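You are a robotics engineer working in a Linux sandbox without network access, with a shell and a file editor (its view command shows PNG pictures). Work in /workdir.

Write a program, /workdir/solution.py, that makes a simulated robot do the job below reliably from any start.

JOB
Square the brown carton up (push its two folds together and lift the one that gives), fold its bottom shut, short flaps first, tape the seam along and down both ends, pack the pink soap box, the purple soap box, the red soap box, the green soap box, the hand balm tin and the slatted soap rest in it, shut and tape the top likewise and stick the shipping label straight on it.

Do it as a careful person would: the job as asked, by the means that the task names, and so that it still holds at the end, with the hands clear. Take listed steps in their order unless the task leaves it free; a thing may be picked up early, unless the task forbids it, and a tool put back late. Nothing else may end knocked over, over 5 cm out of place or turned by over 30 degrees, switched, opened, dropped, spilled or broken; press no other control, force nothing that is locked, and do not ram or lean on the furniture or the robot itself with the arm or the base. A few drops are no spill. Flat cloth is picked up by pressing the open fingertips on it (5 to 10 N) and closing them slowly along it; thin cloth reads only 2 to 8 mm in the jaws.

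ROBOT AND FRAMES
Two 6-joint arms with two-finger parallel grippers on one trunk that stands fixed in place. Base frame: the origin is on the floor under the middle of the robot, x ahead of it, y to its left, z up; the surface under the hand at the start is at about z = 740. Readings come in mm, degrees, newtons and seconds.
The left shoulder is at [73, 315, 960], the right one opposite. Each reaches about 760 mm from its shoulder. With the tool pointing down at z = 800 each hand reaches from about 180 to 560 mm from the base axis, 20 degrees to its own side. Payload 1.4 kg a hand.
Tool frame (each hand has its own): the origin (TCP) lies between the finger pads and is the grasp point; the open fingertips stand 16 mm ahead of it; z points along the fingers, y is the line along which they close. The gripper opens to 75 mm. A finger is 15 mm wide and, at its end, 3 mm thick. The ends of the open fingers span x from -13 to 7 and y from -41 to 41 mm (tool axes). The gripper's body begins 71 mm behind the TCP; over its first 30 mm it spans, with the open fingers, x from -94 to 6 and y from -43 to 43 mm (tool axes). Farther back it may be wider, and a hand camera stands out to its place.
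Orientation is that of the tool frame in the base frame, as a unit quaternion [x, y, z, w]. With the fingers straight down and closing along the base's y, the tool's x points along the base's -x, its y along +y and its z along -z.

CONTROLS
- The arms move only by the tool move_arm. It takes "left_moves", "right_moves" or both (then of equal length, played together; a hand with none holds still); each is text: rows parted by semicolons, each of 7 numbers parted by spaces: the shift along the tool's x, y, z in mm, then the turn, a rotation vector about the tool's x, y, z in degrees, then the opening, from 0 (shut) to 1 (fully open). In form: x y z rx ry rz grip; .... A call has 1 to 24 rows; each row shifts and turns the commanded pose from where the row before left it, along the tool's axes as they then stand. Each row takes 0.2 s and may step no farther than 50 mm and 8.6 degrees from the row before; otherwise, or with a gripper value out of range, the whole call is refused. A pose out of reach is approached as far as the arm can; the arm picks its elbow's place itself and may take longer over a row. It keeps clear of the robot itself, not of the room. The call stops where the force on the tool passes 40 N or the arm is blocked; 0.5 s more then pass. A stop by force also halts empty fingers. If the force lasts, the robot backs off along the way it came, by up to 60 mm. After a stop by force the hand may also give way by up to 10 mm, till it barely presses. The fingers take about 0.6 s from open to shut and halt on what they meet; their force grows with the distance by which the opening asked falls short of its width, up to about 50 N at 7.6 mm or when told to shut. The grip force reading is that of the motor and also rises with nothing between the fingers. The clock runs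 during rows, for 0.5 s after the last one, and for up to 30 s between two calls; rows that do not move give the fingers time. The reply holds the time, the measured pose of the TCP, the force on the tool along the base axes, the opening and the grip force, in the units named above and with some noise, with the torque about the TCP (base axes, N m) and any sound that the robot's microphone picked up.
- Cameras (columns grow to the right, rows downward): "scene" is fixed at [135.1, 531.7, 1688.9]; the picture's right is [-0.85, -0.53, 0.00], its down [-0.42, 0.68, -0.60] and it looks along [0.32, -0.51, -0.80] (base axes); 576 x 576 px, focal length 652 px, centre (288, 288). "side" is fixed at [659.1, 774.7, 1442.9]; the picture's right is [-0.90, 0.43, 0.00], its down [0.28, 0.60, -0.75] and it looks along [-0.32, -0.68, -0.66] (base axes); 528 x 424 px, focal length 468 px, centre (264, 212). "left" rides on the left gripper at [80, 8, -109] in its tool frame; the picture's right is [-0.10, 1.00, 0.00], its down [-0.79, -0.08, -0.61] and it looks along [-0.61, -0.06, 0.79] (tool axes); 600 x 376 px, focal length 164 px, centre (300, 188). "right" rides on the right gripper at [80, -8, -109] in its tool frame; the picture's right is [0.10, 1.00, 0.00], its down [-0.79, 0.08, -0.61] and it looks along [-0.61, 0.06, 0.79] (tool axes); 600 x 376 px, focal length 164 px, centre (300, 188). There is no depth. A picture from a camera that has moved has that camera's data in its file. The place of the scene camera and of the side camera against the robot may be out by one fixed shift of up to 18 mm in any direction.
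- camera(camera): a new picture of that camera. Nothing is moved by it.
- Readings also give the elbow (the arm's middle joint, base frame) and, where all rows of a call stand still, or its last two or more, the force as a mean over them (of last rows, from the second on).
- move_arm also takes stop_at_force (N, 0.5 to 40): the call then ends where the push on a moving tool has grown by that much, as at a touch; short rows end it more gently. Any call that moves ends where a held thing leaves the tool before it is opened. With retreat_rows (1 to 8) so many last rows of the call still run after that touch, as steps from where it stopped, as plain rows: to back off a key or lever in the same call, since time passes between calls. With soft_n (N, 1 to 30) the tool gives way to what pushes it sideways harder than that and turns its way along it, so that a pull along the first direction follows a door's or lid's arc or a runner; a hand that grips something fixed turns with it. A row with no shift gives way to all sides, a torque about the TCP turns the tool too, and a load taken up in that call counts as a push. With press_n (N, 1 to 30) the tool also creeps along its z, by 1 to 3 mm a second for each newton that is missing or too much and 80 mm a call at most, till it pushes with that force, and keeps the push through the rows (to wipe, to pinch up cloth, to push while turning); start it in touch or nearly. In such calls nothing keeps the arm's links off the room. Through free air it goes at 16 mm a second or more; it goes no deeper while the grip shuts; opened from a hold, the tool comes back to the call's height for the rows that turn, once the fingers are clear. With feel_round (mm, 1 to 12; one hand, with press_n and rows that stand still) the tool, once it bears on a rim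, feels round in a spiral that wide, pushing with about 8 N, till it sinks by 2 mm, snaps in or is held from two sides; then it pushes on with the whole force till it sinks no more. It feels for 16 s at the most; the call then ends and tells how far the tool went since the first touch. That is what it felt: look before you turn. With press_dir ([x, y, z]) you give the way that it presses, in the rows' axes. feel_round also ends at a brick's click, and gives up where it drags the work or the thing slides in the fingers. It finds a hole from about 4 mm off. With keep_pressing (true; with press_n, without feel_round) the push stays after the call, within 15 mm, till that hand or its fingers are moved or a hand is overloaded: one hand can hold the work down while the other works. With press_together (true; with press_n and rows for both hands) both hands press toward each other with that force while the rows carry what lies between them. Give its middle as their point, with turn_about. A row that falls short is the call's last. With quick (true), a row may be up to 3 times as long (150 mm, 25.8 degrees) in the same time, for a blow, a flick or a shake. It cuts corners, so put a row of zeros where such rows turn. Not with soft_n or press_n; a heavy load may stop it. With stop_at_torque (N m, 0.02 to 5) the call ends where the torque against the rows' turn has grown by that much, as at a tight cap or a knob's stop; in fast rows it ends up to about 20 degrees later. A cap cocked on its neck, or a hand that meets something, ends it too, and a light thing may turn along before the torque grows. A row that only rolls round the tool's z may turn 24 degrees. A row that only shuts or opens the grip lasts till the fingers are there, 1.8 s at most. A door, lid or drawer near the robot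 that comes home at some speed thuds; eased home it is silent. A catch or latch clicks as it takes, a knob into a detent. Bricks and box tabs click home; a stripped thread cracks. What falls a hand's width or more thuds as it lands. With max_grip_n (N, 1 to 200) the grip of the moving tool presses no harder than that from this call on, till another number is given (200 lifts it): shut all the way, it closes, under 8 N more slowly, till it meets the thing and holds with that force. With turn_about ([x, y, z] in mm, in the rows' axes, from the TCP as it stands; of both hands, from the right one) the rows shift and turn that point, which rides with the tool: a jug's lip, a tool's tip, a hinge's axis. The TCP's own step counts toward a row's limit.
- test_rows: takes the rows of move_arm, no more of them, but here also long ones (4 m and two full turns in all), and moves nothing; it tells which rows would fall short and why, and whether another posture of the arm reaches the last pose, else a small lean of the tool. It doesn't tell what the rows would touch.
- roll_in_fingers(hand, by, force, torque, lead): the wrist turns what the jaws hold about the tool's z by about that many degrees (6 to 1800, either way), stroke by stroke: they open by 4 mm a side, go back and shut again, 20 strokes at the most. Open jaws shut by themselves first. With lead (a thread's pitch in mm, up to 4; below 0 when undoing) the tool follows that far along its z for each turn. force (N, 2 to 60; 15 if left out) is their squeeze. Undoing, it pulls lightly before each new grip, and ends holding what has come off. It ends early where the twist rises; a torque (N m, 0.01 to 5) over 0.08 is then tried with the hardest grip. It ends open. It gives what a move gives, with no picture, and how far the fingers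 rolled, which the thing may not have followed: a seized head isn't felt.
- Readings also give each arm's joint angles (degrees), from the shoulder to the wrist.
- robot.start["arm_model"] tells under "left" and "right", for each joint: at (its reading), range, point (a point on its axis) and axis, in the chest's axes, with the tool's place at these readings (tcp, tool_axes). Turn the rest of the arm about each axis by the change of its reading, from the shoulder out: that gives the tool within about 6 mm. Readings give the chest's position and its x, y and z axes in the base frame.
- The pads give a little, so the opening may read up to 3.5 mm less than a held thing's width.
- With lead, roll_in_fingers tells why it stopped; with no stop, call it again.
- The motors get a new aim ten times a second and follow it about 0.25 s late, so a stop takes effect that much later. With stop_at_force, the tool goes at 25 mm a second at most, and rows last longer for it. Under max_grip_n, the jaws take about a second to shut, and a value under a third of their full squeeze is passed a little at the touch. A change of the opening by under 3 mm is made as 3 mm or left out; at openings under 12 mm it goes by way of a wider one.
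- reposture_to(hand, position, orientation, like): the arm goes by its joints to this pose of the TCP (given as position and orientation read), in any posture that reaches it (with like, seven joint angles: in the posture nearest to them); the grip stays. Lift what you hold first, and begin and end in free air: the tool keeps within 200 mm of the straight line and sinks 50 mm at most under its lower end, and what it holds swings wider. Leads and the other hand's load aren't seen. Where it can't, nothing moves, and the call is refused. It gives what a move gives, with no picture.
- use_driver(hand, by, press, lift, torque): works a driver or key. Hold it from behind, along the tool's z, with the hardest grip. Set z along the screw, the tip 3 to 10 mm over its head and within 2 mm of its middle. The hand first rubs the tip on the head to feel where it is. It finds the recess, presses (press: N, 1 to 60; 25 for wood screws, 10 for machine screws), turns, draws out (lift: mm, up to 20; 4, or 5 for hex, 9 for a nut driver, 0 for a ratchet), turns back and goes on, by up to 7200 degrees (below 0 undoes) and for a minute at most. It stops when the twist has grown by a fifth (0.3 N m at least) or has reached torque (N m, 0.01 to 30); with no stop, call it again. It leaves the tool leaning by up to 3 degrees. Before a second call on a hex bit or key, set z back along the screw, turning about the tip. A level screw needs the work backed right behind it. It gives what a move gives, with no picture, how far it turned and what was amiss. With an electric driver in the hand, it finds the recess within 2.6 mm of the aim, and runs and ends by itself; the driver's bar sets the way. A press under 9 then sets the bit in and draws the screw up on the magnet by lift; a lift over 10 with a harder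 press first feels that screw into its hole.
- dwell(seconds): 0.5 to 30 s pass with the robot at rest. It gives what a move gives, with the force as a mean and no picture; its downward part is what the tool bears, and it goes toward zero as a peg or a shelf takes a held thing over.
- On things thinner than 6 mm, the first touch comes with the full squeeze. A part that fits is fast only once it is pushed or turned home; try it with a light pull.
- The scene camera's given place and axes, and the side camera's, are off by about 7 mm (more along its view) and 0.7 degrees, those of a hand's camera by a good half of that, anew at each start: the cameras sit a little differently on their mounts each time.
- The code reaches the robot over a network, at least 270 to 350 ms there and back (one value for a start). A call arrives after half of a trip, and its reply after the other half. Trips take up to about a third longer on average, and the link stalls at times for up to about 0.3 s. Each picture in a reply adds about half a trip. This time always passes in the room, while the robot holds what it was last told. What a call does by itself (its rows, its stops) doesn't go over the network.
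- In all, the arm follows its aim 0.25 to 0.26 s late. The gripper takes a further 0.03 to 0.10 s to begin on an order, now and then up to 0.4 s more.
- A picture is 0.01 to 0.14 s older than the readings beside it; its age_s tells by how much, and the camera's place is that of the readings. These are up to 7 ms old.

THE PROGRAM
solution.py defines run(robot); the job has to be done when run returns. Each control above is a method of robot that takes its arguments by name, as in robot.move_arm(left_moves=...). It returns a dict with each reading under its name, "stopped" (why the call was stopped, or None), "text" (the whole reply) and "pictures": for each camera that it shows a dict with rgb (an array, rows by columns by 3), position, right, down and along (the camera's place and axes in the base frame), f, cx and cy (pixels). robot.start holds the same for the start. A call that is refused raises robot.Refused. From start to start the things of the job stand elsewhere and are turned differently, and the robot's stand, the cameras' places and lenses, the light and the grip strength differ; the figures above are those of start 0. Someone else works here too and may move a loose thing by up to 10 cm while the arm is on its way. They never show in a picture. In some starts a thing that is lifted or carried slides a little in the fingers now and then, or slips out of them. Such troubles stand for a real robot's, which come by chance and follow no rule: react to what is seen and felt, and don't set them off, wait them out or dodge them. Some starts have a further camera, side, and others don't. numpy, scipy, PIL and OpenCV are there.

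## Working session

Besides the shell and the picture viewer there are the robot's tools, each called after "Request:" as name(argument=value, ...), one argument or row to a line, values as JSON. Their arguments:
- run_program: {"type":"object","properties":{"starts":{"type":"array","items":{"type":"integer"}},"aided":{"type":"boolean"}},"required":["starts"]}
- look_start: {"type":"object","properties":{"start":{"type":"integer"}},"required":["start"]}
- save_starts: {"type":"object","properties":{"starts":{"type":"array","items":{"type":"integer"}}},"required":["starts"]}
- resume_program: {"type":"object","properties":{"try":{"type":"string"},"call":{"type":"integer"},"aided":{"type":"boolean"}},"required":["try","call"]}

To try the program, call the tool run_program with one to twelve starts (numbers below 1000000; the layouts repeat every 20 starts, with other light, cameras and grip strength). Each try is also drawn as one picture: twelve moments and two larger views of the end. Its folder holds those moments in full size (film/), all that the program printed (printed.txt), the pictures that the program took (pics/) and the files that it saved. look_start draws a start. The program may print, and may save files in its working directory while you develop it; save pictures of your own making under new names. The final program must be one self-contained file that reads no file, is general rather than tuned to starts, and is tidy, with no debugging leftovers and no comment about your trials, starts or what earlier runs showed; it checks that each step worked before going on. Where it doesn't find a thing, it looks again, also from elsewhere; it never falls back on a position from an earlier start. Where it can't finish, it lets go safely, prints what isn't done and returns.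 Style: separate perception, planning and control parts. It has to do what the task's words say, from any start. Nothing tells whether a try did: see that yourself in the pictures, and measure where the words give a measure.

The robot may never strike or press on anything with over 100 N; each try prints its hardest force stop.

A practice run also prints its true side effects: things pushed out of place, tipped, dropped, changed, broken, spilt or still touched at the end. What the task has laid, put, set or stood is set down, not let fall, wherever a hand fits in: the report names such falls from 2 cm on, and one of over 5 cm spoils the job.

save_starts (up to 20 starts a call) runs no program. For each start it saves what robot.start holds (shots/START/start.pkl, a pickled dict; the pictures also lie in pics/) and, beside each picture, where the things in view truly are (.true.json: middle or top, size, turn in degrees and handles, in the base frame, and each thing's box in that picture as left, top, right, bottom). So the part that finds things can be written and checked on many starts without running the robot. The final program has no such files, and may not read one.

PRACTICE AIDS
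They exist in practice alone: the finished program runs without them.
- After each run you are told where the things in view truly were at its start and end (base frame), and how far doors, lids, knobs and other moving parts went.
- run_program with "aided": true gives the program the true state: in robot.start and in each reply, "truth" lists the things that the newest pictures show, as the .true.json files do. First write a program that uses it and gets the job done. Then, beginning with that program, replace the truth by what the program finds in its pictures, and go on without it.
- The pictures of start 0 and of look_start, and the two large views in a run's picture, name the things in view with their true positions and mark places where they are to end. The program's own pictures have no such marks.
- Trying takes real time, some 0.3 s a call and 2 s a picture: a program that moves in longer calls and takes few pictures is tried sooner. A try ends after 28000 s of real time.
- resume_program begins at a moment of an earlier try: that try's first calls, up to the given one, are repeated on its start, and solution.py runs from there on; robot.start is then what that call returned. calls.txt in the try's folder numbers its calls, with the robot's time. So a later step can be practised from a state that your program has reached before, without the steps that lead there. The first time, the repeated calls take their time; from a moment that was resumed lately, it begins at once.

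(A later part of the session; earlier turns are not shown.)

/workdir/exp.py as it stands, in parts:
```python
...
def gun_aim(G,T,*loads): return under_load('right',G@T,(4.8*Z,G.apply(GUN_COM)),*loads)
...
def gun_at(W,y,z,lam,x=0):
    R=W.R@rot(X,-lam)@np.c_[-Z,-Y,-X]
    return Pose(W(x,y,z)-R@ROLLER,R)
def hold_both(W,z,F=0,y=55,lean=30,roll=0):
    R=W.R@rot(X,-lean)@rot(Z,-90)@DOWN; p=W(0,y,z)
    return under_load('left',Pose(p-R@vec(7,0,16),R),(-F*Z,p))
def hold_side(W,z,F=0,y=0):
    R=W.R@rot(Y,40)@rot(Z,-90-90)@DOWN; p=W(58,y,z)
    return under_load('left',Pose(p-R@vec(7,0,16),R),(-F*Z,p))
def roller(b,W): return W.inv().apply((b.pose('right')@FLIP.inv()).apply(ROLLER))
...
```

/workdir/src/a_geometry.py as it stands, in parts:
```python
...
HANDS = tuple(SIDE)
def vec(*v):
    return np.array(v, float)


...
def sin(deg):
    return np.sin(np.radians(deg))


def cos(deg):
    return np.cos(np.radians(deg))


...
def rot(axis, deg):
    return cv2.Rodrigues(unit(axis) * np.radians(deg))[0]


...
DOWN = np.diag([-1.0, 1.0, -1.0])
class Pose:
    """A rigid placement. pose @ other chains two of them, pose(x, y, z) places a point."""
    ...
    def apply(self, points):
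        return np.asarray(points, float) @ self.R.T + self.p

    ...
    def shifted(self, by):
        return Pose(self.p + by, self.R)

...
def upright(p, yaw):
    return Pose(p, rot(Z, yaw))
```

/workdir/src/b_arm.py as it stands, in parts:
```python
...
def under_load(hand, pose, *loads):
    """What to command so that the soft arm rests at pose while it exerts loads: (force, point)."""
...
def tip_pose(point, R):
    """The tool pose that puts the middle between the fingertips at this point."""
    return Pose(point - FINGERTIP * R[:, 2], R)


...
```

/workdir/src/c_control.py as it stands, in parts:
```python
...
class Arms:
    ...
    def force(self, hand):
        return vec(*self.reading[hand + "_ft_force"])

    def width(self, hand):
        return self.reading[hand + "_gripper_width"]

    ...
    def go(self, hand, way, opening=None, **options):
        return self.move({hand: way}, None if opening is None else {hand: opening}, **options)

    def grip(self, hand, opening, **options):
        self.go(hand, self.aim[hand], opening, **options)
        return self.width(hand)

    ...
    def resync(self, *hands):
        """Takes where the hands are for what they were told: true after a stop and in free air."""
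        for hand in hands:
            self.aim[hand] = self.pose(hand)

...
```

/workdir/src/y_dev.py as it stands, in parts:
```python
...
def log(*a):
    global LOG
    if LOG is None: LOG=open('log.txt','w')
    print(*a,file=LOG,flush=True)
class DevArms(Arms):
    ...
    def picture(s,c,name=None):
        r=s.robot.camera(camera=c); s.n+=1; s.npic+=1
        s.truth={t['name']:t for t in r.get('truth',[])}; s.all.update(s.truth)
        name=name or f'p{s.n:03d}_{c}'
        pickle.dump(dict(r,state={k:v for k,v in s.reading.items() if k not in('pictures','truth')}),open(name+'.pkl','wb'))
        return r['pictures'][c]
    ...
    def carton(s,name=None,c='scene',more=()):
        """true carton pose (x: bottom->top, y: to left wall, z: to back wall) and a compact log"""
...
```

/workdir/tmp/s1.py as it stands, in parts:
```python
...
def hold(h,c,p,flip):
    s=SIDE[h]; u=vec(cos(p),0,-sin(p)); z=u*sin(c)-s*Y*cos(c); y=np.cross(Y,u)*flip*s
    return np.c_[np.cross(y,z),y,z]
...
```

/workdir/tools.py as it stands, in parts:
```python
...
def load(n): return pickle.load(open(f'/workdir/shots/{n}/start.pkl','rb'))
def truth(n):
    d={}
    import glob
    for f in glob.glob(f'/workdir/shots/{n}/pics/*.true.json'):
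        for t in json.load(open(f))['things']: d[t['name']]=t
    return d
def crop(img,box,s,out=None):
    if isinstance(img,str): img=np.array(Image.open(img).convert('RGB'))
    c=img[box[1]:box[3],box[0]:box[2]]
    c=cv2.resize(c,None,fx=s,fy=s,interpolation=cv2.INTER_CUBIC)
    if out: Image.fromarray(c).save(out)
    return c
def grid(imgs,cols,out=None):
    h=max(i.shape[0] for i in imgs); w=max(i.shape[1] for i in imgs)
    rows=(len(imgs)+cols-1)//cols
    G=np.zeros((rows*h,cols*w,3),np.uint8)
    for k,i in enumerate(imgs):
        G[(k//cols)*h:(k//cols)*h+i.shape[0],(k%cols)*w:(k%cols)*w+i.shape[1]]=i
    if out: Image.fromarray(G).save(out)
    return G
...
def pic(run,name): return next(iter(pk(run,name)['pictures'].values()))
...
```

View /workdir/tmp/a.png

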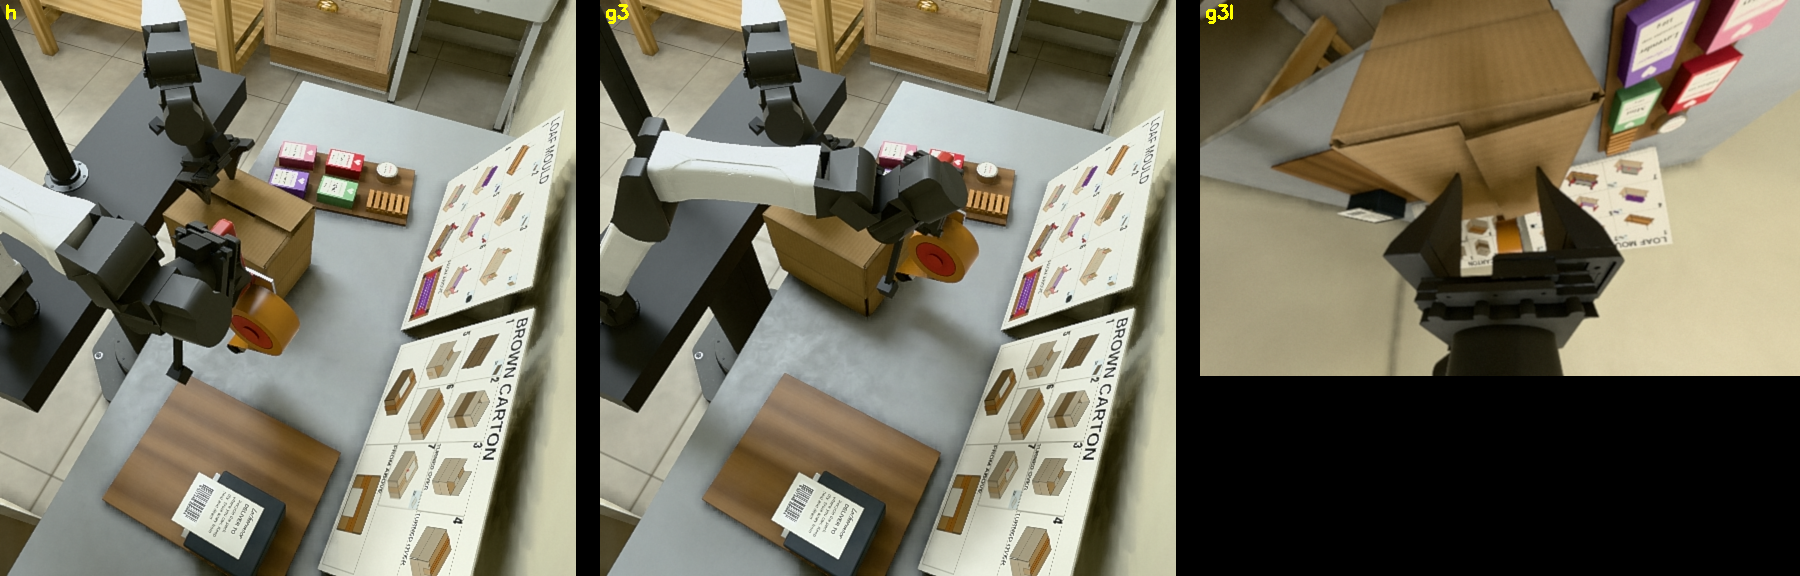

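```bash
cd /workdir; cat > exp0.py <<'E'
def run(robot):
    b=DevArms(robot); b.verbose=False
    W=upright((347.3,7.4,740),79); top=185
    b.aim['left']=hold_both(W,top,18); b.opening['left']=68; b.aim['right']=gun_aim(gun_at(W,-155,top-55,0),FLIP); b.opening['right']=0
    def GA(y,z,lam,fy=0,fz=0):
        G=gun_at(W,y,z,lam); return gun_aim(G,FLIP,(W.R@vec(0,fy,fz),G.apply(ROLLER)))
    def st(n):
        log(n,'roller',roller(b,W),'F',W.R.T@b.force('right'),'w',b.width('right'),b.reading['stopped']); b.carton(n); b.picture('left',n+'l')
        log('    ',[(k,v) for k,v in b.truth.items() if 'tape' in k and 'gun' not in k])
    b.go('left',hold_both(W,top,24),35); b.grip('left',35); b.carton()
    b.go('right',GA(-127.5,top-50,0),step=8); st('t0')
    b.go('right',GA(-127.5,top-50,0,5),step=8); st('t1')
    b.go('right',GA(-127.5,top-5,0,5),step=8); st('t2')
    b.go('right',[GA(-113.5-14*cos(a),top+14*sin(a),0,4*cos(a),-6*sin(a)) for a in (0,30,60,90)],step=8); st('t3')
    b.go('right',GA(-30,top+14,3,1,-8),step=10); st('t4')
    b.go('left',[hold_both(W,top),hold_both(W,top+40)],step=15); st('t5')
E
cat lib1.py exp0.py > exp.py; ./mk; python3 dry.py 36 | grep -v "^ *\[\]"
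```

```text
t0 roller [   2.8 -130.   138.4] F [-2.4  5.7 -5.7] w 0.0 None
t1 roller [ -2.3 -62.6 141.6] F [-2.4  5.7 -5.7] w 0.0 None
t2 roller [ -1.  -63.8 187. ] F [-2.4  5.7 -5.7] w 0.0 None
t3 roller [  -8.7 -114.5  189.3] F [-2.4  5.7 -5.7] w 0.0 None
t4 roller [-14.3 -12.9 186.8] F [-2.4  5.7 -5.7] w 0.0 None
t5 roller [-14.3 -12.9 186.8] F [-2.4  5.7 -5.7] w 0.0 None
min arm gap (28, 271.9) min joint margin (33, 266.5) time 272.1
```

Request:
resume_program(
  try="036_start3",
  call=156,
  aided=true,
)

```text
start 3: the program ran to its end; ended at 287 s after 21 calls; force stops 0; side effects: pk gun is still touched; pk carton back bottom is still touched; pk carton front bottom is still touched; picture: runs/037_start3/film.png
truly, at the start (base frame, mm): pink soap box middle [342.0, 325.0, 766.0], turned -79.0 degrees; brown carton inside top [344.0, 58.0, 823.0], turned -88.0 degrees; purple soap box middle [355.0, 236.0, 766.0], turned -81.0 degrees; red soap box middle [454.0, 340.0, 766.0], turned -83.0 degrees; green soap box middle [467.0, 251.0, 766.0], turned -85.0 degrees; hand balm tin middle [553.0, 356.0, 763.0], turned -82.0 degrees; slatted soap rest middle [581.0, 267.0, 760.0], turned 8.0 degrees; shipping label middle [521.0, -464.0, 826.0], turned -95.0 degrees; brown carton back bottom flap middle [302.0, -103.0, 751.0], turned to 0.0 degrees (shut 90.0, open 0.0); brown carton back wall middle [394.0, -100.0, 751.0], turned to 178.0 degrees (shut 90.0, open 0.0); brown carton front bottom flap middle [297.0, 57.0, 742.0], turned to 0.0 degrees (shut 90.0, open 0.0); brown carton left bottom flap middle [300.0, 87.0, 748.0], turned to 0.0 degrees (shut 90.0, open 0.0); brown carton right wall middle [395.0, -130.0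, 745.0], turned to 2.0 degrees (shut 90.0, open 0.0); order board middle [460.0, 296.0, 745.0], turned -82.0 degrees; brown carton left wall middle [388.0, 90.0, 748.0], turned to 2.0 degrees (shut 90.0, open 0.0); brown carton back top flap middle [485.0, -97.0, 751.0], turned to 0.0 degrees (shut 90.0, open 0.0)
truly, at the end (base frame, mm): brown carton middle [308.0, -58.0, 871.0], turned -9.0 degrees; pink soap box middle [342.0, 325.0, 766.0], turned -79.0 degrees; brown carton inside top [321.0, 23.0, 916.0], turned -9.0 degrees; purple soap box middle [355.0, 236.0, 766.0], turned -81.0 degrees; red soap box middle [454.0, 340.0, 766.0], turned -83.0 degrees; green soap box middle [467.0, 251.0, 766.0], turned -85.0 degrees; hand balm tin middle [553.0, 356.0, 763.0], turned -82.0 degrees; slatted soap rest middle [581.0, 267.0, 760.0], turned 8.0 degrees; shipping label middle [521.0, -464.0, 826.0], turned -95.0 degrees; brown carton front bottom flap middle [314.0, -23.0, 942.0], turned to 60.2 degrees (shut 90.0, open 0.0); brown carton left bottom flap middle [254.0, 33.0, 919.0], turned to 89.0 degrees (shut 90.0, open 0.0); brown carton back bottom flap middle [335.0, 67.0, 941.0], turned to 61.8 degrees (shut 90.0, open 0.0); red tape gun middle [457.0, -16.0, 1078.0], turned -19.0 degrees; brown carton right bottom flap middle [395.0, 12.0, 919.0], turned to 89.0 degrees (shut 90.0, open 0.0); brown carton left wall middle [214.0, 41.0, 871.0], turned to 87.6 degrees (shut 90.0, open 0.0); brown carton back wall middle [341.0, 103.0, 871.0], turned to 92.4 degrees (shut 90.0, open 0.0)
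truly, parts that move: brown carton back bottom flap turns from 90 (shut) to 0 (open) degrees: 0 at the start, 0 to 90.1 on the way, 61.8 at the end; brown carton back wall turns from 90 (shut) to 0 (open) degrees: 178 at the start, 91.3 to 178 on the way, 92.4 at the end; brown carton front bottom flap turns from 90 (shut) to 0 (open) degrees: 0 at the start, 0 to 90.3 on the way, 60.2 at the end; brown carton left bottom flap turns from 90 (shut) to 0 (open) degrees: 0 at the start, 0 to 90 on the way, 89 at the end; brown carton right wall turns from 90 (shut) to 0 (open) degrees: 2 at the start, 2 to 88.7 on the way, 88.7 at the end; brown carton left wall turns from 90 (shut) to 0 (open) degrees: 2 at the start, 2 to 88.7 on the way, 87.6 at the end; brown carton back top flap turns from 90 (shut) to 0 (open) degrees: 0 at the start, -0.9 to 0 on the way, -0.9 at the end; brown carton right bottom flap turns from 90 (shut) to 0 (open) degrees: 87.8 at the start, 87.8 to 90.2 on the way, 89 at the end
```

```bash
cd /workdir; ./lg;  ./sh t1 t3 t5 t3l t4l t5l c=3 s=1.6 box=150,80,450,380
```

```text
/workdir/runs/037_start3
 [3] carton p=[348.3 12.8 871.3] yaw=79.1 th=90 roll=-0 res=1 BBF=90 FBF=90 LBF=90 LW=89 RBF=90
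t0 roller [ 0.6 -127.3 135.9] F [ 3. -5.5 -2.9] w 21.8 None
 [5] carton t0 p=[348.3 12.4 871.3] yaw=79.0 th=90 roll=-0 res=1 BBF=90 FBF=90 LBF=90 LW=89 RBF=90
 []
t1 roller [ 1.2 -122.1 137.7] F [-0.7 -3. -3.2] w 21.8 None
 [8] carton t1 p=[348.3 12.4 871.3] yaw=79.0 th=90 roll=-0 res=1 BBF=90 FBF=90 LBF=90 LW=89 RBF=90
 []
 TEXT[10] ['heard: rip, rip']
t2 roller [ 0.6 -122.4 181.1] F [-1.3 0.8 -6.5] w 21.8 None
 [11] carton t2 p=[348.3 12.4 871.3] yaw=79.0 th=90 roll=-0 res=1 BBF=90 FBF=90 LBF=90 LW=89 RBF=90
 []
t3 roller [ -9.7 -125.4 186.5] F [-0.9 0.5 -6.2] w 21.8 None
 [14] carton t3 p=[348.2 12.1 871.3] yaw=78.9 th=90 roll=-0 res=1 BBF=90 FBF=90 LBF=90 LW=89 RBF=90
 []
t4 roller [ -1.7 -106.6 204.1] F [-1. -7.2 1.8] w 21.8 None
 [17] carton t4 p=[348.2 12.1 871.3] yaw=78.9 th=90 roll=-0 res=1 BBF=90 FBF=90 LBF=90 LW=89 RBF=90
 []
t5 roller [ 4.1 -84.1 203.2] F [ 0.5 -5.3 2.5] w 21.8 None
 [20] carton t5 p=[324.4 22.2 871.3] yaw=79.6 th=90 roll=-0 res=2 BBF=62 FBF=60 LBF=89 LW=88 RBF=89
 []
```

View /workdir/tmp/a.png

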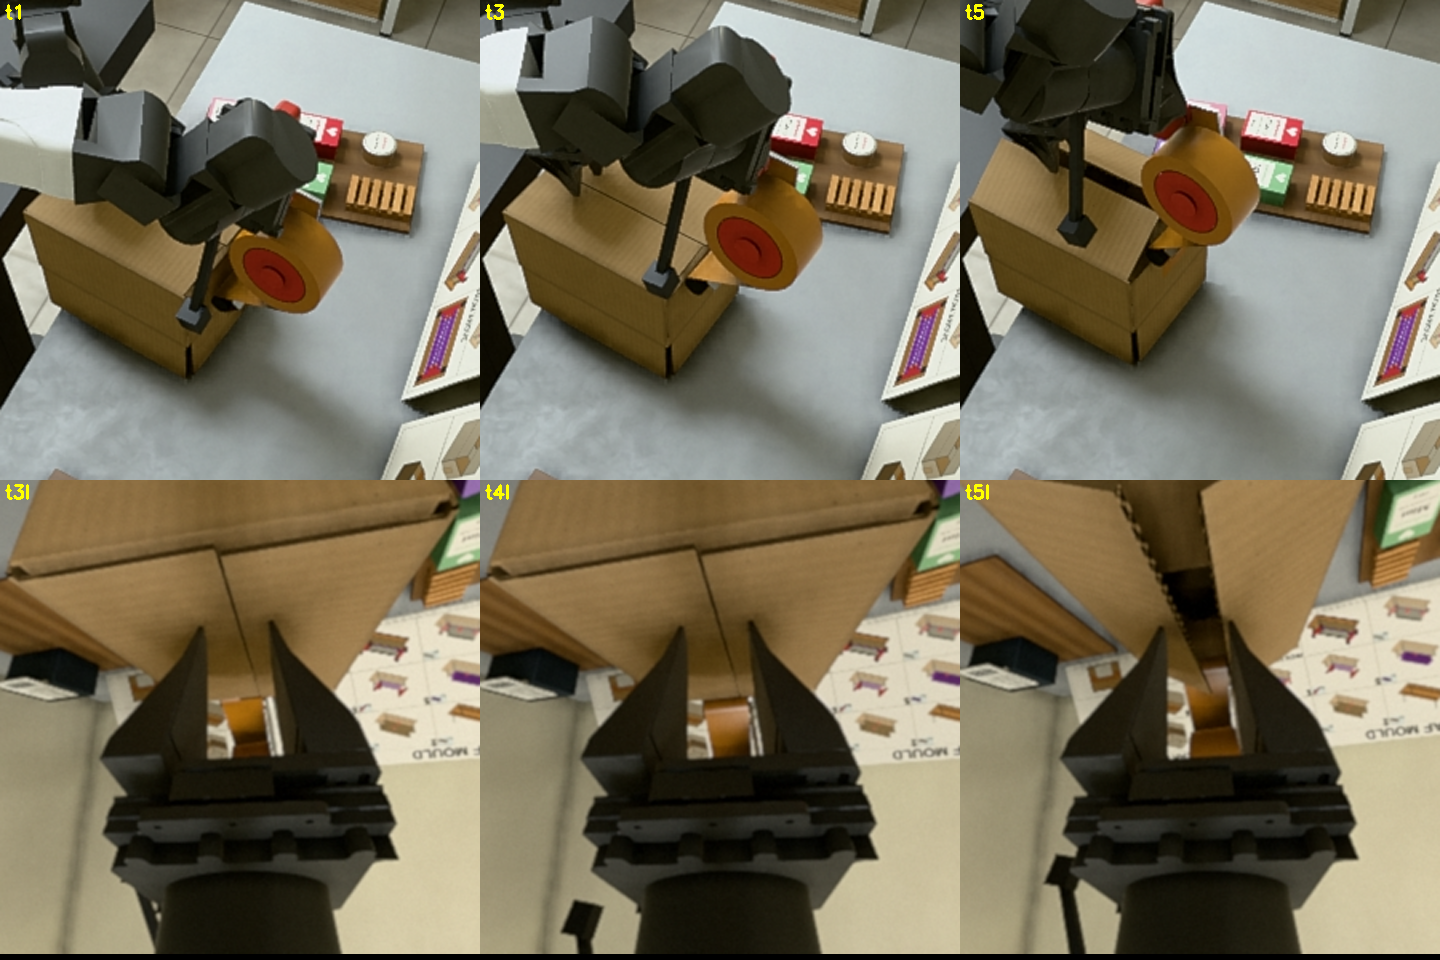

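```bash
cd /workdir
cat > exp0.py <<'E'
def run(robot):
    b=DevArms(robot); b.verbose=False
    W=upright((347.3,7.4,740),79); top=185
    b.aim['left']=hold_both(W,top,18); b.opening['left']=68; b.aim['right']=gun_aim(gun_at(W,-155,top-55,0),FLIP); b.opening['right']=0
    def GA(y,z,lam,fy=0,fz=0):
        G=gun_at(W,y,z+7,lam); return gun_aim(G,FLIP,(W.R@vec(0,fy,fz),G.apply(ROLLER)))
    def st(n):
        log(n,'roller',roller(b,W),'F',W.R.T@b.force('right'),'w',b.width('right'),b.reading['stopped']); b.carton(n); b.picture('left',n+'l')
    b.go('left',hold_both(W,top,24),35); b.grip('left',35)
    W=W.shifted(Y*5)
    b.go('right',GA(-127.5,top-50,0),step=8)
    b.go('right',GA(-127.5,top-50,0,4),step=8); st('t1')
    b.go('right',[GA(-127.5,top-5,0,3,3),GA(-127.5,top+10,0,1,3),GA(-124,top+26,0,0,3)],step=8); st('t2')
    b.go('right',[GA(-100,top+24,0,3,1),GA(-85,top+14,0,3,-2),GA(-75,top+14,0,3,-8)],step=8); st('t3')
    b.go('right',GA(-30,top+14,3,3.5,-8),step=10); st('t4')
    b.go('right',GA(-30,top+14,3,0,-8),step=10)
    b.go('left',[hold_both(W,top),hold_both(W,top+30)],step=15); st('t5')
    b.go('left',[hold_side(W,top+30,y=30)],0); b.go('left',[hold_side(W,top,y=30),hold_side(W,top,20,y=30)],step=10); st('t6')
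E
cat lib1.py exp0.py > exp.py; ./mk; python3 dry.py 36 | grep -v "^ *\[\]"
```

```text
t1 roller [ -1.  -76.5 146.9] F [-2.4  5.7 -5.7] w 0.0 None
t2 roller [  11.3 -129.   228. ] F [-2.4  5.7 -5.7] w 0.0 None
t3 roller [-15.7 -35.3 194.5] F [-2.4  5.7 -5.7] w 0.0 None
t4 roller [-18.   18.3 194. ] F [-2.4  5.7 -5.7] w 0.0 None
t5 roller [-12.8 -25.9 194.1] F [-2.4  5.7 -5.7] w 0.0 None
t6 roller [-12.8 -25.9 194.1] F [-2.4  5.7 -5.7] w 0.0 None
min arm gap (32, 272.7) min joint margin (29, 269.1) time 278.1
```

```bash
cd /workdir; cat >> lib1.py <<'E'
def hold_side(W,z,F=0,y=0):
    R=W.R@rot(Y,35)@rot(X,-10)@rot(Z,-90)@DOWN; p=W(58,y,z)
    return under_load('left',Pose(p-R@vec(7,0,16),R),(-F*Z,p))
E
cat >> exp0.py <<'E'
    b.go('right',GA(100,top+14,25,3.5,-8),step=12); st('t7')
    b.go('right',[GA(113,top+14,30,3.5,-5),GA(128,top+10,35,1,-3),GA(130,top-10,38,-3,-3)],step=8); st('t8')
    b.go('right',GA(127.5,top-80,38,-4,-3),step=10); st('t9')
    b.go('right',GA(127.5,top-80,20,-4,-1),turn=4); st('ta')
    b.go('right',GA(135,top-85,5,-4,-3),turn=4); st('tb')
    b.go('right',GA(170,top-85,5,0,0),turn=4,step=10); st('tc')
E
cat lib1.py exp0.py > exp.py; ./mk; python3 dry.py 36 | grep -v "roller"
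```

```text
min arm gap (29, 274.5) min joint margin (29, 269.1) time 287.5
```

Request:
resume_program(
  try="036_start3",
  call=156,
  aided=true,
)

```text
start 3: the program ran to its end; ended at 317 s after 41 calls; force stops 0; side effects: pk gun is still touched; pk carton back bottom is still touched; picture: runs/038_start3/film.png
truly, at the start (base frame, mm): pink soap box middle [342.0, 325.0, 766.0], turned -79.0 degrees; brown carton inside top [344.0, 58.0, 823.0], turned -88.0 degrees; purple soap box middle [355.0, 236.0, 766.0], turned -81.0 degrees; red soap box middle [454.0, 340.0, 766.0], turned -83.0 degrees; green soap box middle [467.0, 251.0, 766.0], turned -85.0 degrees; hand balm tin middle [553.0, 356.0, 763.0], turned -82.0 degrees; slatted soap rest middle [581.0, 267.0, 760.0], turned 8.0 degrees; shipping label middle [521.0, -464.0, 826.0], turned -95.0 degrees; brown carton back bottom flap middle [302.0, -103.0, 751.0], turned to 0.0 degrees (shut 90.0, open 0.0); brown carton back wall middle [394.0, -100.0, 751.0], turned to 178.0 degrees (shut 90.0, open 0.0); brown carton front bottom flap middle [297.0, 57.0, 742.0], turned to 0.0 degrees (shut 90.0, open 0.0); brown carton left bottom flap middle [300.0, 87.0, 748.0], turned to 0.0 degrees (shut 90.0, open 0.0); brown carton right wall middle [395.0, -130.0, 745.0], turned to 2.0 degrees (shut 90.0, open 0.0); order board middle [460.0, 296.0, 745.0], turned -82.0 degrees; brown carton left wall middle [388.0, 90.0, 748.0], turned to 2.0 degrees (shut 90.0, open 0.0); brown carton back top flap middle [485.0, -97.0, 751.0], turned to 0.0 degrees (shut 90.0, open 0.0)
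truly, at the end (base frame, mm): brown carton middle [361.0, -73.0, 871.0], turned -5.0 degrees; pink soap box middle [342.0, 325.0, 766.0], turned -79.0 degrees; brown carton inside top [368.0, 9.0, 916.0], turned -5.0 degrees; purple soap box middle [355.0, 236.0, 766.0], turned -81.0 degrees; red soap box middle [454.0, 340.0, 766.0], turned -83.0 degrees; green soap box middle [467.0, 251.0, 766.0], turned -85.0 degrees; hand balm tin middle [553.0, 356.0, 763.0], turned -82.0 degrees; slatted soap rest middle [581.0, 267.0, 760.0], turned 8.0 degrees; shipping label middle [521.0, -464.0, 826.0], turned -95.0 degrees; brown carton back bottom flap middle [375.0, 50.0, 922.0], turned to 90.3 degrees (shut 90.0, open 0.0); brown carton back wall middle [378.0, 90.0, 871.0], turned to 91.3 degrees (shut 90.0, open 0.0); red tape gun middle [218.0, 50.0, 1002.0], turned -15.0 degrees; brown carton left bottom flap middle [298.0, 14.0, 918.0], turned to 90.4 degrees (shut 90.0, open 0.0); brown carton front bottom flap middle [364.0, -32.0, 922.0], turned to 90.3 degrees (shut 90.0, open 0.0); brown carton right bottom flap middle [440.0, 4.0, 918.0], turned to 90.6 degrees (shut 90.0, open 0.0); brown carton left wall middle [258.0, 19.0, 871.0], turned to 88.7 degrees (shut 90.0, open 0.0)
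truly, parts that move: brown carton back bottom flap turns from 90 (shut) to 0 (open) degrees: 0 at the start, 0 to 90.4 on the way, 90.3 at the end; brown carton back wall turns from 90 (shut) to 0 (open) degrees: 178 at the start, 91.3 to 178 on the way, 91.3 at the end; brown carton front bottom flap turns from 90 (shut) to 0 (open) degrees: 0 at the start, 0 to 90.4 on the way, 90.3 at the end; brown carton left bottom flap turns from 90 (shut) to 0 (open) degrees: 0 at the start, 0 to 90.7 on the way, 90.4 at the end; brown carton right wall turns from 90 (shut) to 0 (open) degrees: 2 at the start, 2 to 2 on the way, 2 at the end; brown carton left wall turns from 90 (shut) to 0 (open) degrees: 2 at the start, 2 to 88.7 on the way, 88.7 at the end; brown carton back top flap turns from 90 (shut) to 0 (open) degrees: 0 at the start, 0 to 0 on the way, 0 at the end; brown carton right bottom flap turns from 90 (shut) to 0 (open) degrees: 90 at the start, 90 to 90.7 on the way, 90.6 at the end
```

```bash
cd /workdir; ./lg;  ./sh t2 t4 t5 t7 t9 tc c=3 s=1.6 box=100,80,400,380
```

```text
/workdir/runs/038_start3
t1 roller [ 1. -124.6 144. ] F [-0.2 -1.6 -6.3] w 21.8 None
 [5] carton t1 p=[348.3 12.4 871.3] yaw=79.0 th=90 roll=-0 res=1 BBF=90 FBF=90 LBF=90 LW=89 RBF=90
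t2 roller [ 7.5 -125.8 226.9] F [ 1.5 -4.5 -1. ] w 21.8 None
 [8] carton t2 p=[348.3 11.8 871.3] yaw=79.1 th=90 roll=-0 res=1 BBF=90 FBF=90 LBF=90 LW=89 RBF=90
 TEXT[10] ['heard: rip']
t3 roller [ -4.1 -38. 206.1] F [ 1.3 -4.2 6.1] w 21.8 None
 [11] carton t3 p=[348.3 11.4 871.3] yaw=79.0 th=90 roll=-0 res=1 BBF=90 FBF=90 LBF=91 LW=89 RBF=91
 TEXT[13] ['heard: rip']
t4 roller [ -1.3 15.1 206.8] F [-0. -1.9 6.5] w 21.8 None
 [14] carton t4 p=[348.3 11.4 871.3] yaw=79.0 th=90 roll=-0 res=1 BBF=90 FBF=90 LBF=91 LW=89 RBF=91
 TEXT[16] ['heard: rip']
t5 roller [ 1.5 -9.5 207.3] F [0.9 0.9 6.7] w 21.8 None
 [18] carton t5 p=[348.3 11.4 871.3] yaw=79.0 th=90 roll=-0 res=1 BBF=90 FBF=90 LBF=91 LW=89 RBF=91
t6 roller [ 2.3 -15.3 207.4] F [-0.7 0.2 4.6] w 21.8 None
 [22] carton t6 p=[348. 10.9 871.3] yaw=79.3 th=90 roll=-0 res=1 BBF=90 FBF=90 LBF=91 LW=89 RBF=91
 TEXT[24] ['heard: rip, rip, rip']
t7 roller [ 16.1 112.1 211.3] F [ 0.6 -2.2 7.5] w 21.8 None
 [25] carton t7 p=[347.7 10.4 871.3] yaw=79.0 th=90 roll=-0 res=1 BBF=90 FBF=90 LBF=91 LW=89 RBF=91
t8 roller [ -2.8 142.9 170. ] F [ 2.6 2.8 -1.3] w 21.8 None
 [28] carton t8 p=[347.7 9.8 871.3] yaw=79.1 th=90 roll=-0 res=1 BBF=90 FBF=90 LBF=91 LW=89 RBF=91
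 TEXT[30] ['heard: rip, snap']
t9 roller [ 13.5 141. 114.1] F [ 0.2 10.1 2.5] w 21.8 None
 [31] carton t9 p=[359.4 8.8 871.3] yaw=82.7 th=90 roll=-0 res=1 BBF=90 FBF=90 LBF=90 LW=89 RBF=91
ta roller [ 34.3 144.5 135.6] F [-3.5 12.1 4.2] w 21.8 None
 [34] carton ta p=[369.5 8.3 871.3] yaw=84.7 th=90 roll=-0 res=1 BBF=90 FBF=90 LBF=90 LW=89 RBF=91
tb roller [ 46.6 154.1 147. ] F [-1.8 11.7 12.4] w 22.0 None
 [37] carton tb p=[369.5 8.4 871.3] yaw=84.6 th=90 roll=-0 res=1 BBF=90 FBF=90 LBF=90 LW=89 RBF=91
tc roller [ 36.4 179.2 135.6] F [1.6 3.1 2.8] w 21.8 None
 [40] carton tc p=[369.5 8.7 871.3] yaw=84.5 th=90 roll=-0 res=1 BBF=90 FBF=90 LBF=90 LW=89 RBF=91
```

View /workdir/tmp/a.png

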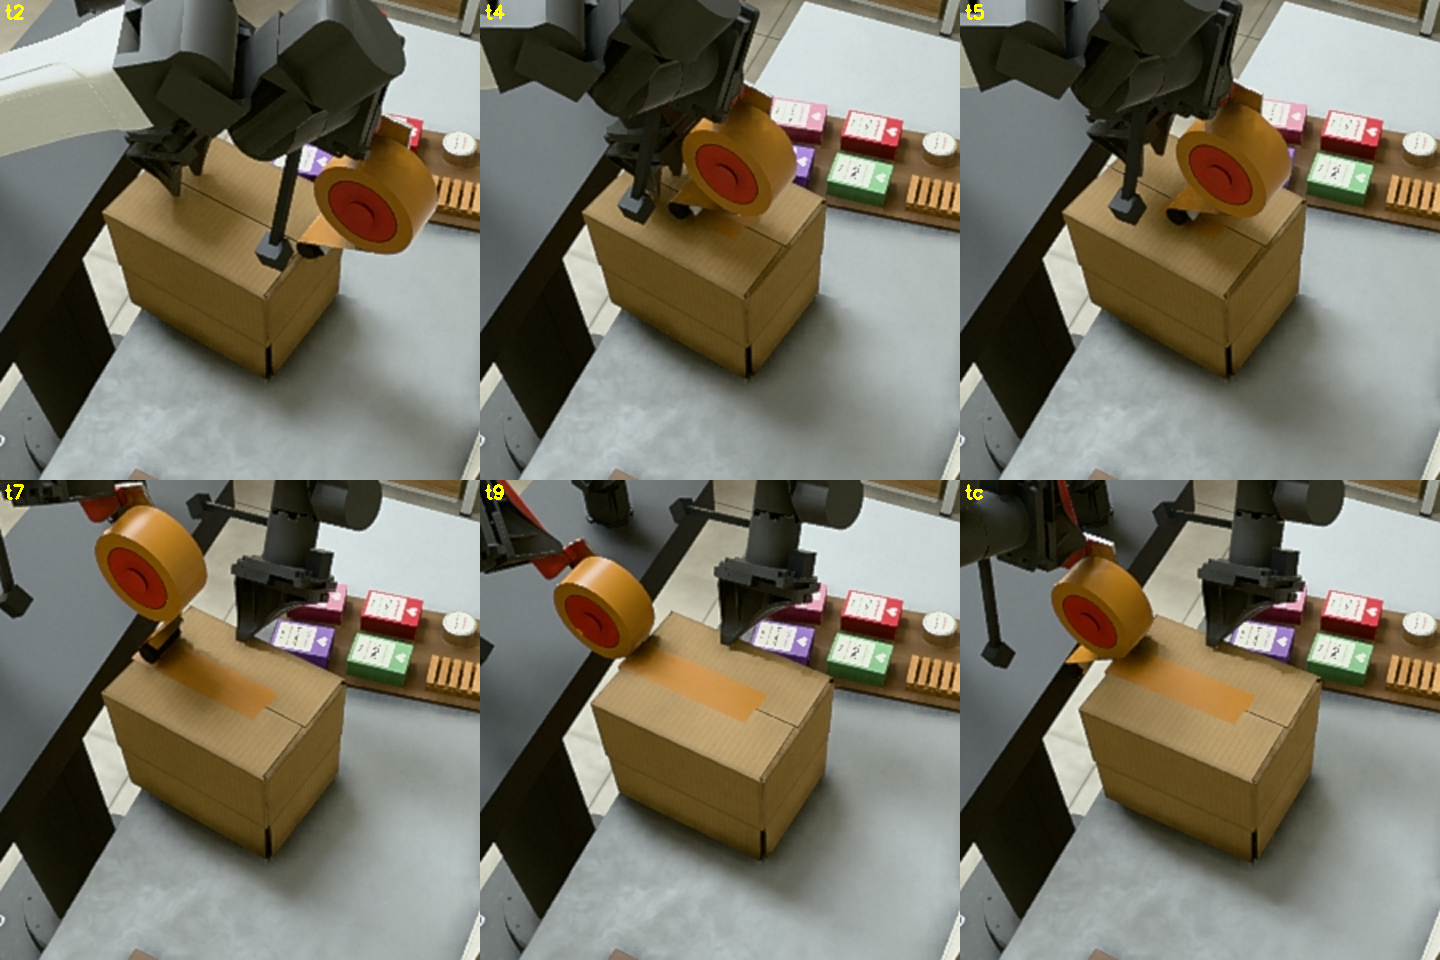

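```bash
cd /workdir
ls runs/038_start3/film; python3 -c "
from PIL import Image; im=Image.open('runs/038_start3/film.png'); print(im.size)"; ./sh t7l t8l t9l tal tbl tcl c=3 s=1
```

```text
00_265s.png
01_272s.png
02_276s.png
03_284s.png
04_288s.png
05_294s.png
06_300s.png
07_304s.png
08_307s.png
09_313s.png
10_316s.png
11_317s.png
(1280, 1000)
```

View /workdir/runs/038_start3/film.png

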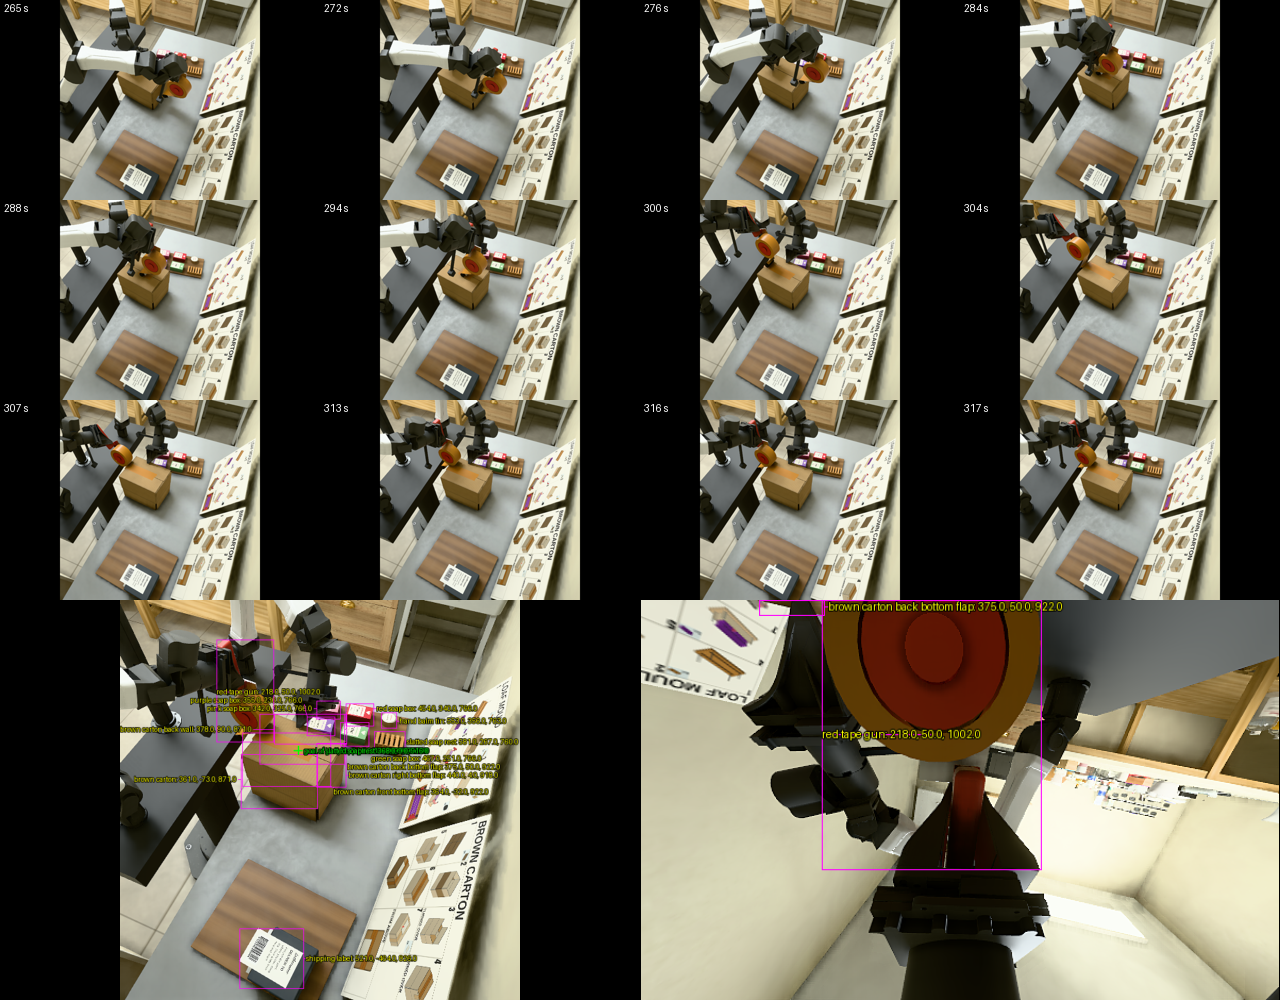

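View /workdir/tmp/a.png

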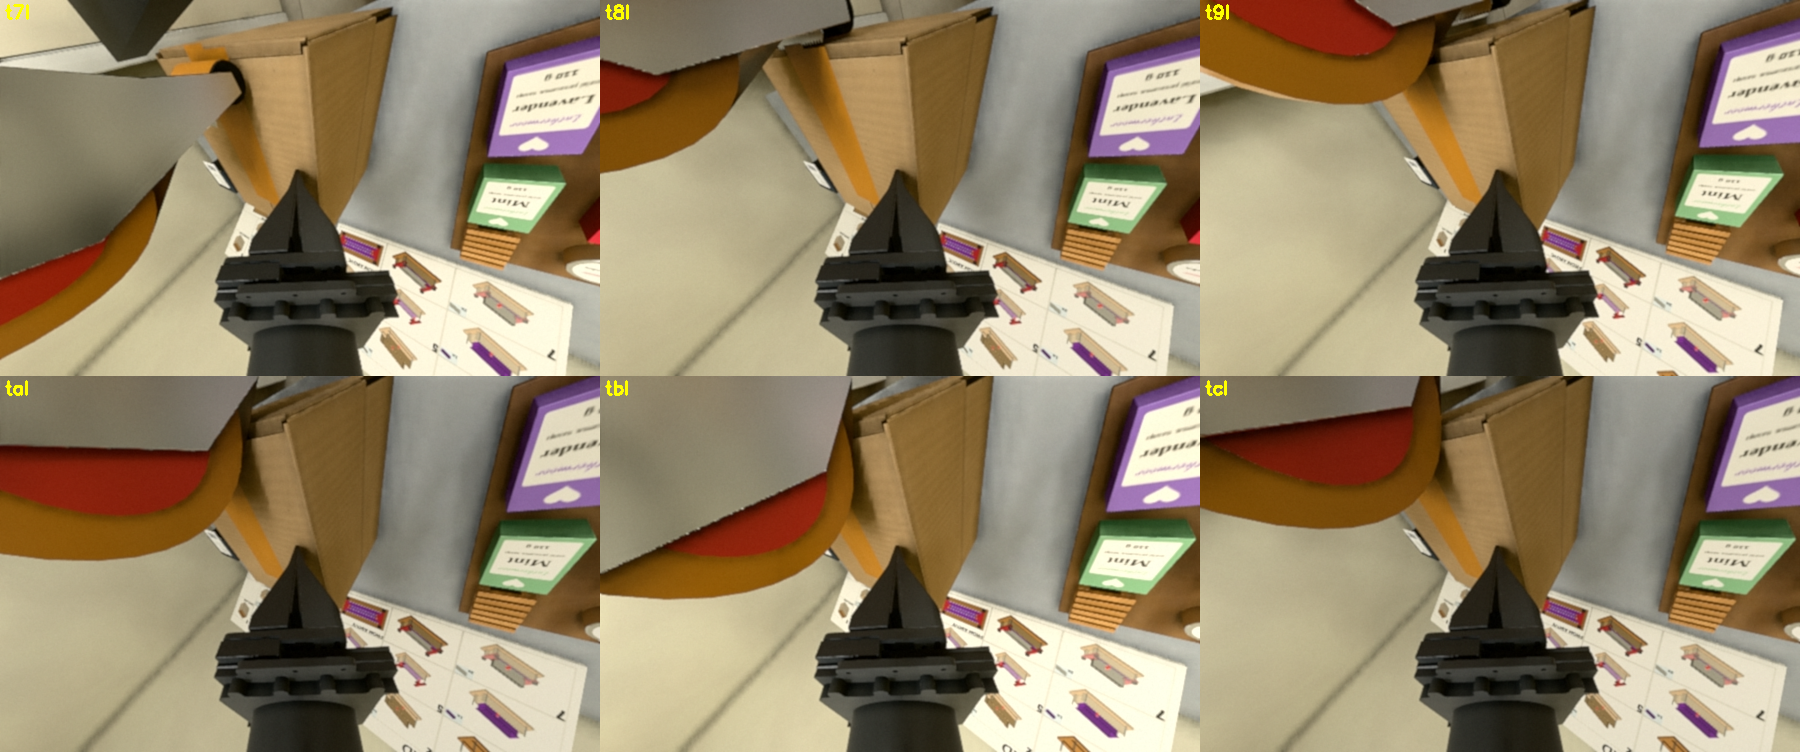

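```bash
cd /workdir; cat >> lib1.py <<'E'
def restore(b,run,n=None):
    import glob
    F=open(glob.glob(f'/workdir/runs/{run:03d}_*')[0]+'/rec.pkl','rb')
    while True:
        try: r=pickle.load(F)
        except EOFError: break
        if n and r['n']>n: break
        b.aim={h:Pose(*r['aim'][h]) for h in HANDS}
E
cat > exp0.py <<'E'
def run(robot):
    b=DevArms(robot); b.verbose=False
    W=upright((369,8.7,740),84.5); top=185; b.opening={'left':0,'right':0}
    b.aim['left']=hold_side(upright((347.3,12.4,740),79),top,20,y=30); b.resync('right')
    G=gun_at(W,170,top-55,20)
    b.go('right',[gun_aim(G,FLIP),gun_aim(gun_at(W,150,top-40,10,x=-200),FLIP)])
    b.go('left',[hold_side(W,top,y=30),hold_side(W,top+40,y=30)])
    b.go('left',tip_pose(W(20,110,top+50),W.R@rot(X,-25)@rot(Z,-90)@DOWN),75); b.picture('left','n1')
    b.go('left',tip_pose(W(20,135,top+10),W.R@rot(X,-35)@rot(Z,-90)@DOWN),75); b.picture('left','n2')
E
cat lib1.py exp0.py > exp.py; ./mk; python3 dry.py 38 | grep -v "roller"; tail -1 runs/038_start3/calls.txt
```

```text
min arm gap (97, 315.7) min joint margin (9, 317.3) time 319.3
197 316.5 s camera
```

Request:
resume_program(
  try="038_start3",
  call=197,
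  aided=true,
)

```text
start 3: the program ran to its end; ended at 325 s after 6 calls; force stops 0; side effects: pk gun is still touched; picture: runs/039_start3/film.png
truly, at the start (base frame, mm): pink soap box middle [342.0, 325.0, 766.0], turned -79.0 degrees; brown carton inside top [344.0, 58.0, 823.0], turned -88.0 degrees; purple soap box middle [355.0, 236.0, 766.0], turned -81.0 degrees; red soap box middle [454.0, 340.0, 766.0], turned -83.0 degrees; green soap box middle [467.0, 251.0, 766.0], turned -85.0 degrees; hand balm tin middle [553.0, 356.0, 763.0], turned -82.0 degrees; slatted soap rest middle [581.0, 267.0, 760.0], turned 8.0 degrees; shipping label middle [521.0, -464.0, 826.0], turned -95.0 degrees; brown carton back bottom flap middle [302.0, -103.0, 751.0], turned to 0.0 degrees (shut 90.0, open 0.0); brown carton back wall middle [394.0, -100.0, 751.0], turned to 178.0 degrees (shut 90.0, open 0.0); brown carton front bottom flap middle [297.0, 57.0, 742.0], turned to 0.0 degrees (shut 90.0, open 0.0); brown carton left bottom flap middle [300.0, 87.0, 748.0], turned to 0.0 degrees (shut 90.0, open 0.0); brown carton right wall middle [395.0, -130.0, 745.0], turned to 2.0 degrees (shut 90.0, open 0.0); order board middle [460.0, 296.0, 745.0], turned -82.0 degrees; brown carton left wall middle [388.0, 90.0, 748.0], turned to 2.0 degrees (shut 90.0, open 0.0); brown carton back top flap middle [485.0, -97.0, 751.0], turned to 0.0 degrees (shut 90.0, open 0.0)
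truly, at the end (base frame, mm): brown carton middle [361.0, -74.0, 871.0], turned -5.0 degrees; pink soap box middle [342.0, 325.0, 766.0], turned -79.0 degrees; brown carton inside top [368.0, 7.0, 916.0], turned -5.0 degrees; purple soap box middle [355.0, 236.0, 766.0], turned -81.0 degrees; red soap box middle [454.0, 340.0, 766.0], turned -83.0 degrees; green soap box middle [467.0, 251.0, 766.0], turned -85.0 degrees; hand balm tin middle [553.0, 356.0, 763.0], turned -82.0 degrees; slatted soap rest middle [581.0, 267.0, 760.0], turned 8.0 degrees; shipping label middle [521.0, -464.0, 826.0], turned -95.0 degrees; red tape gun middle [224.0, -192.0, 1025.0], turned -47.0 degrees; brown carton left bottom flap middle [298.0, 12.0, 918.0], turned to 90.3 degrees (shut 90.0, open 0.0); brown carton left wall middle [258.0, 17.0, 871.0], turned to 88.7 degrees (shut 90.0, open 0.0); brown carton back bottom flap middle [374.0, 48.0, 922.0], turned to 90.3 degrees (shut 90.0, open 0.0); brown carton front bottom flap middle [364.0, -34.0, 922.0], turned to 90.3 degrees (shut 90.0, open 0.0); brown carton left top flap middle [258.0, 17.0, 784.0], turned to -0.0 degrees (shut 90.0, open 0.0); brown carton back wall middle [378.0, 89.0, 871.0], turned to 91.3 degrees (shut 90.0, open 0.0)
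truly, parts that move: brown carton back bottom flap turns from 90 (shut) to 0 (open) degrees: 0 at the start, 0 to 90.4 on the way, 90.3 at the end; brown carton back wall turns from 90 (shut) to 0 (open) degrees: 178 at the start, 91.3 to 178 on the way, 91.3 at the end; brown carton front bottom flap turns from 90 (shut) to 0 (open) degrees: 0 at the start, 0 to 90.4 on the way, 90.3 at the end; brown carton left bottom flap turns from 90 (shut) to 0 (open) degrees: 0 at the start, 0 to 90.7 on the way, 90.3 at the end; brown carton right wall turns from 90 (shut) to 0 (open) degrees: 2 at the start, 2 to 2 on the way, 2 at the end; brown carton left wall turns from 90 (shut) to 0 (open) degrees: 2 at the start, 2 to 88.7 on the way, 88.7 at the end; brown carton back top flap turns from 90 (shut) to 0 (open) degrees: 0 at the start, 0 to 0 on the way, 0 at the end; brown carton right bottom flap turns from 90 (shut) to 0 (open) degrees: 90 at the start, 90 to 90.7 on the way, 90.3 at the end
```

```bash
cd /workdir; python3 -c "
from tools import *
a=crop(pic(38,'t7l')['rgb'],(100,0,400,200),2.5); b=crop(pic(39,'n1')['rgb'],(150,0,450,200),2.5); c=crop(pic(39,'n2')['rgb'],(150,0,450,200),2.5)
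grid([a,b,c],3,'tmp/a.png')"
```

```text
(no output)
```

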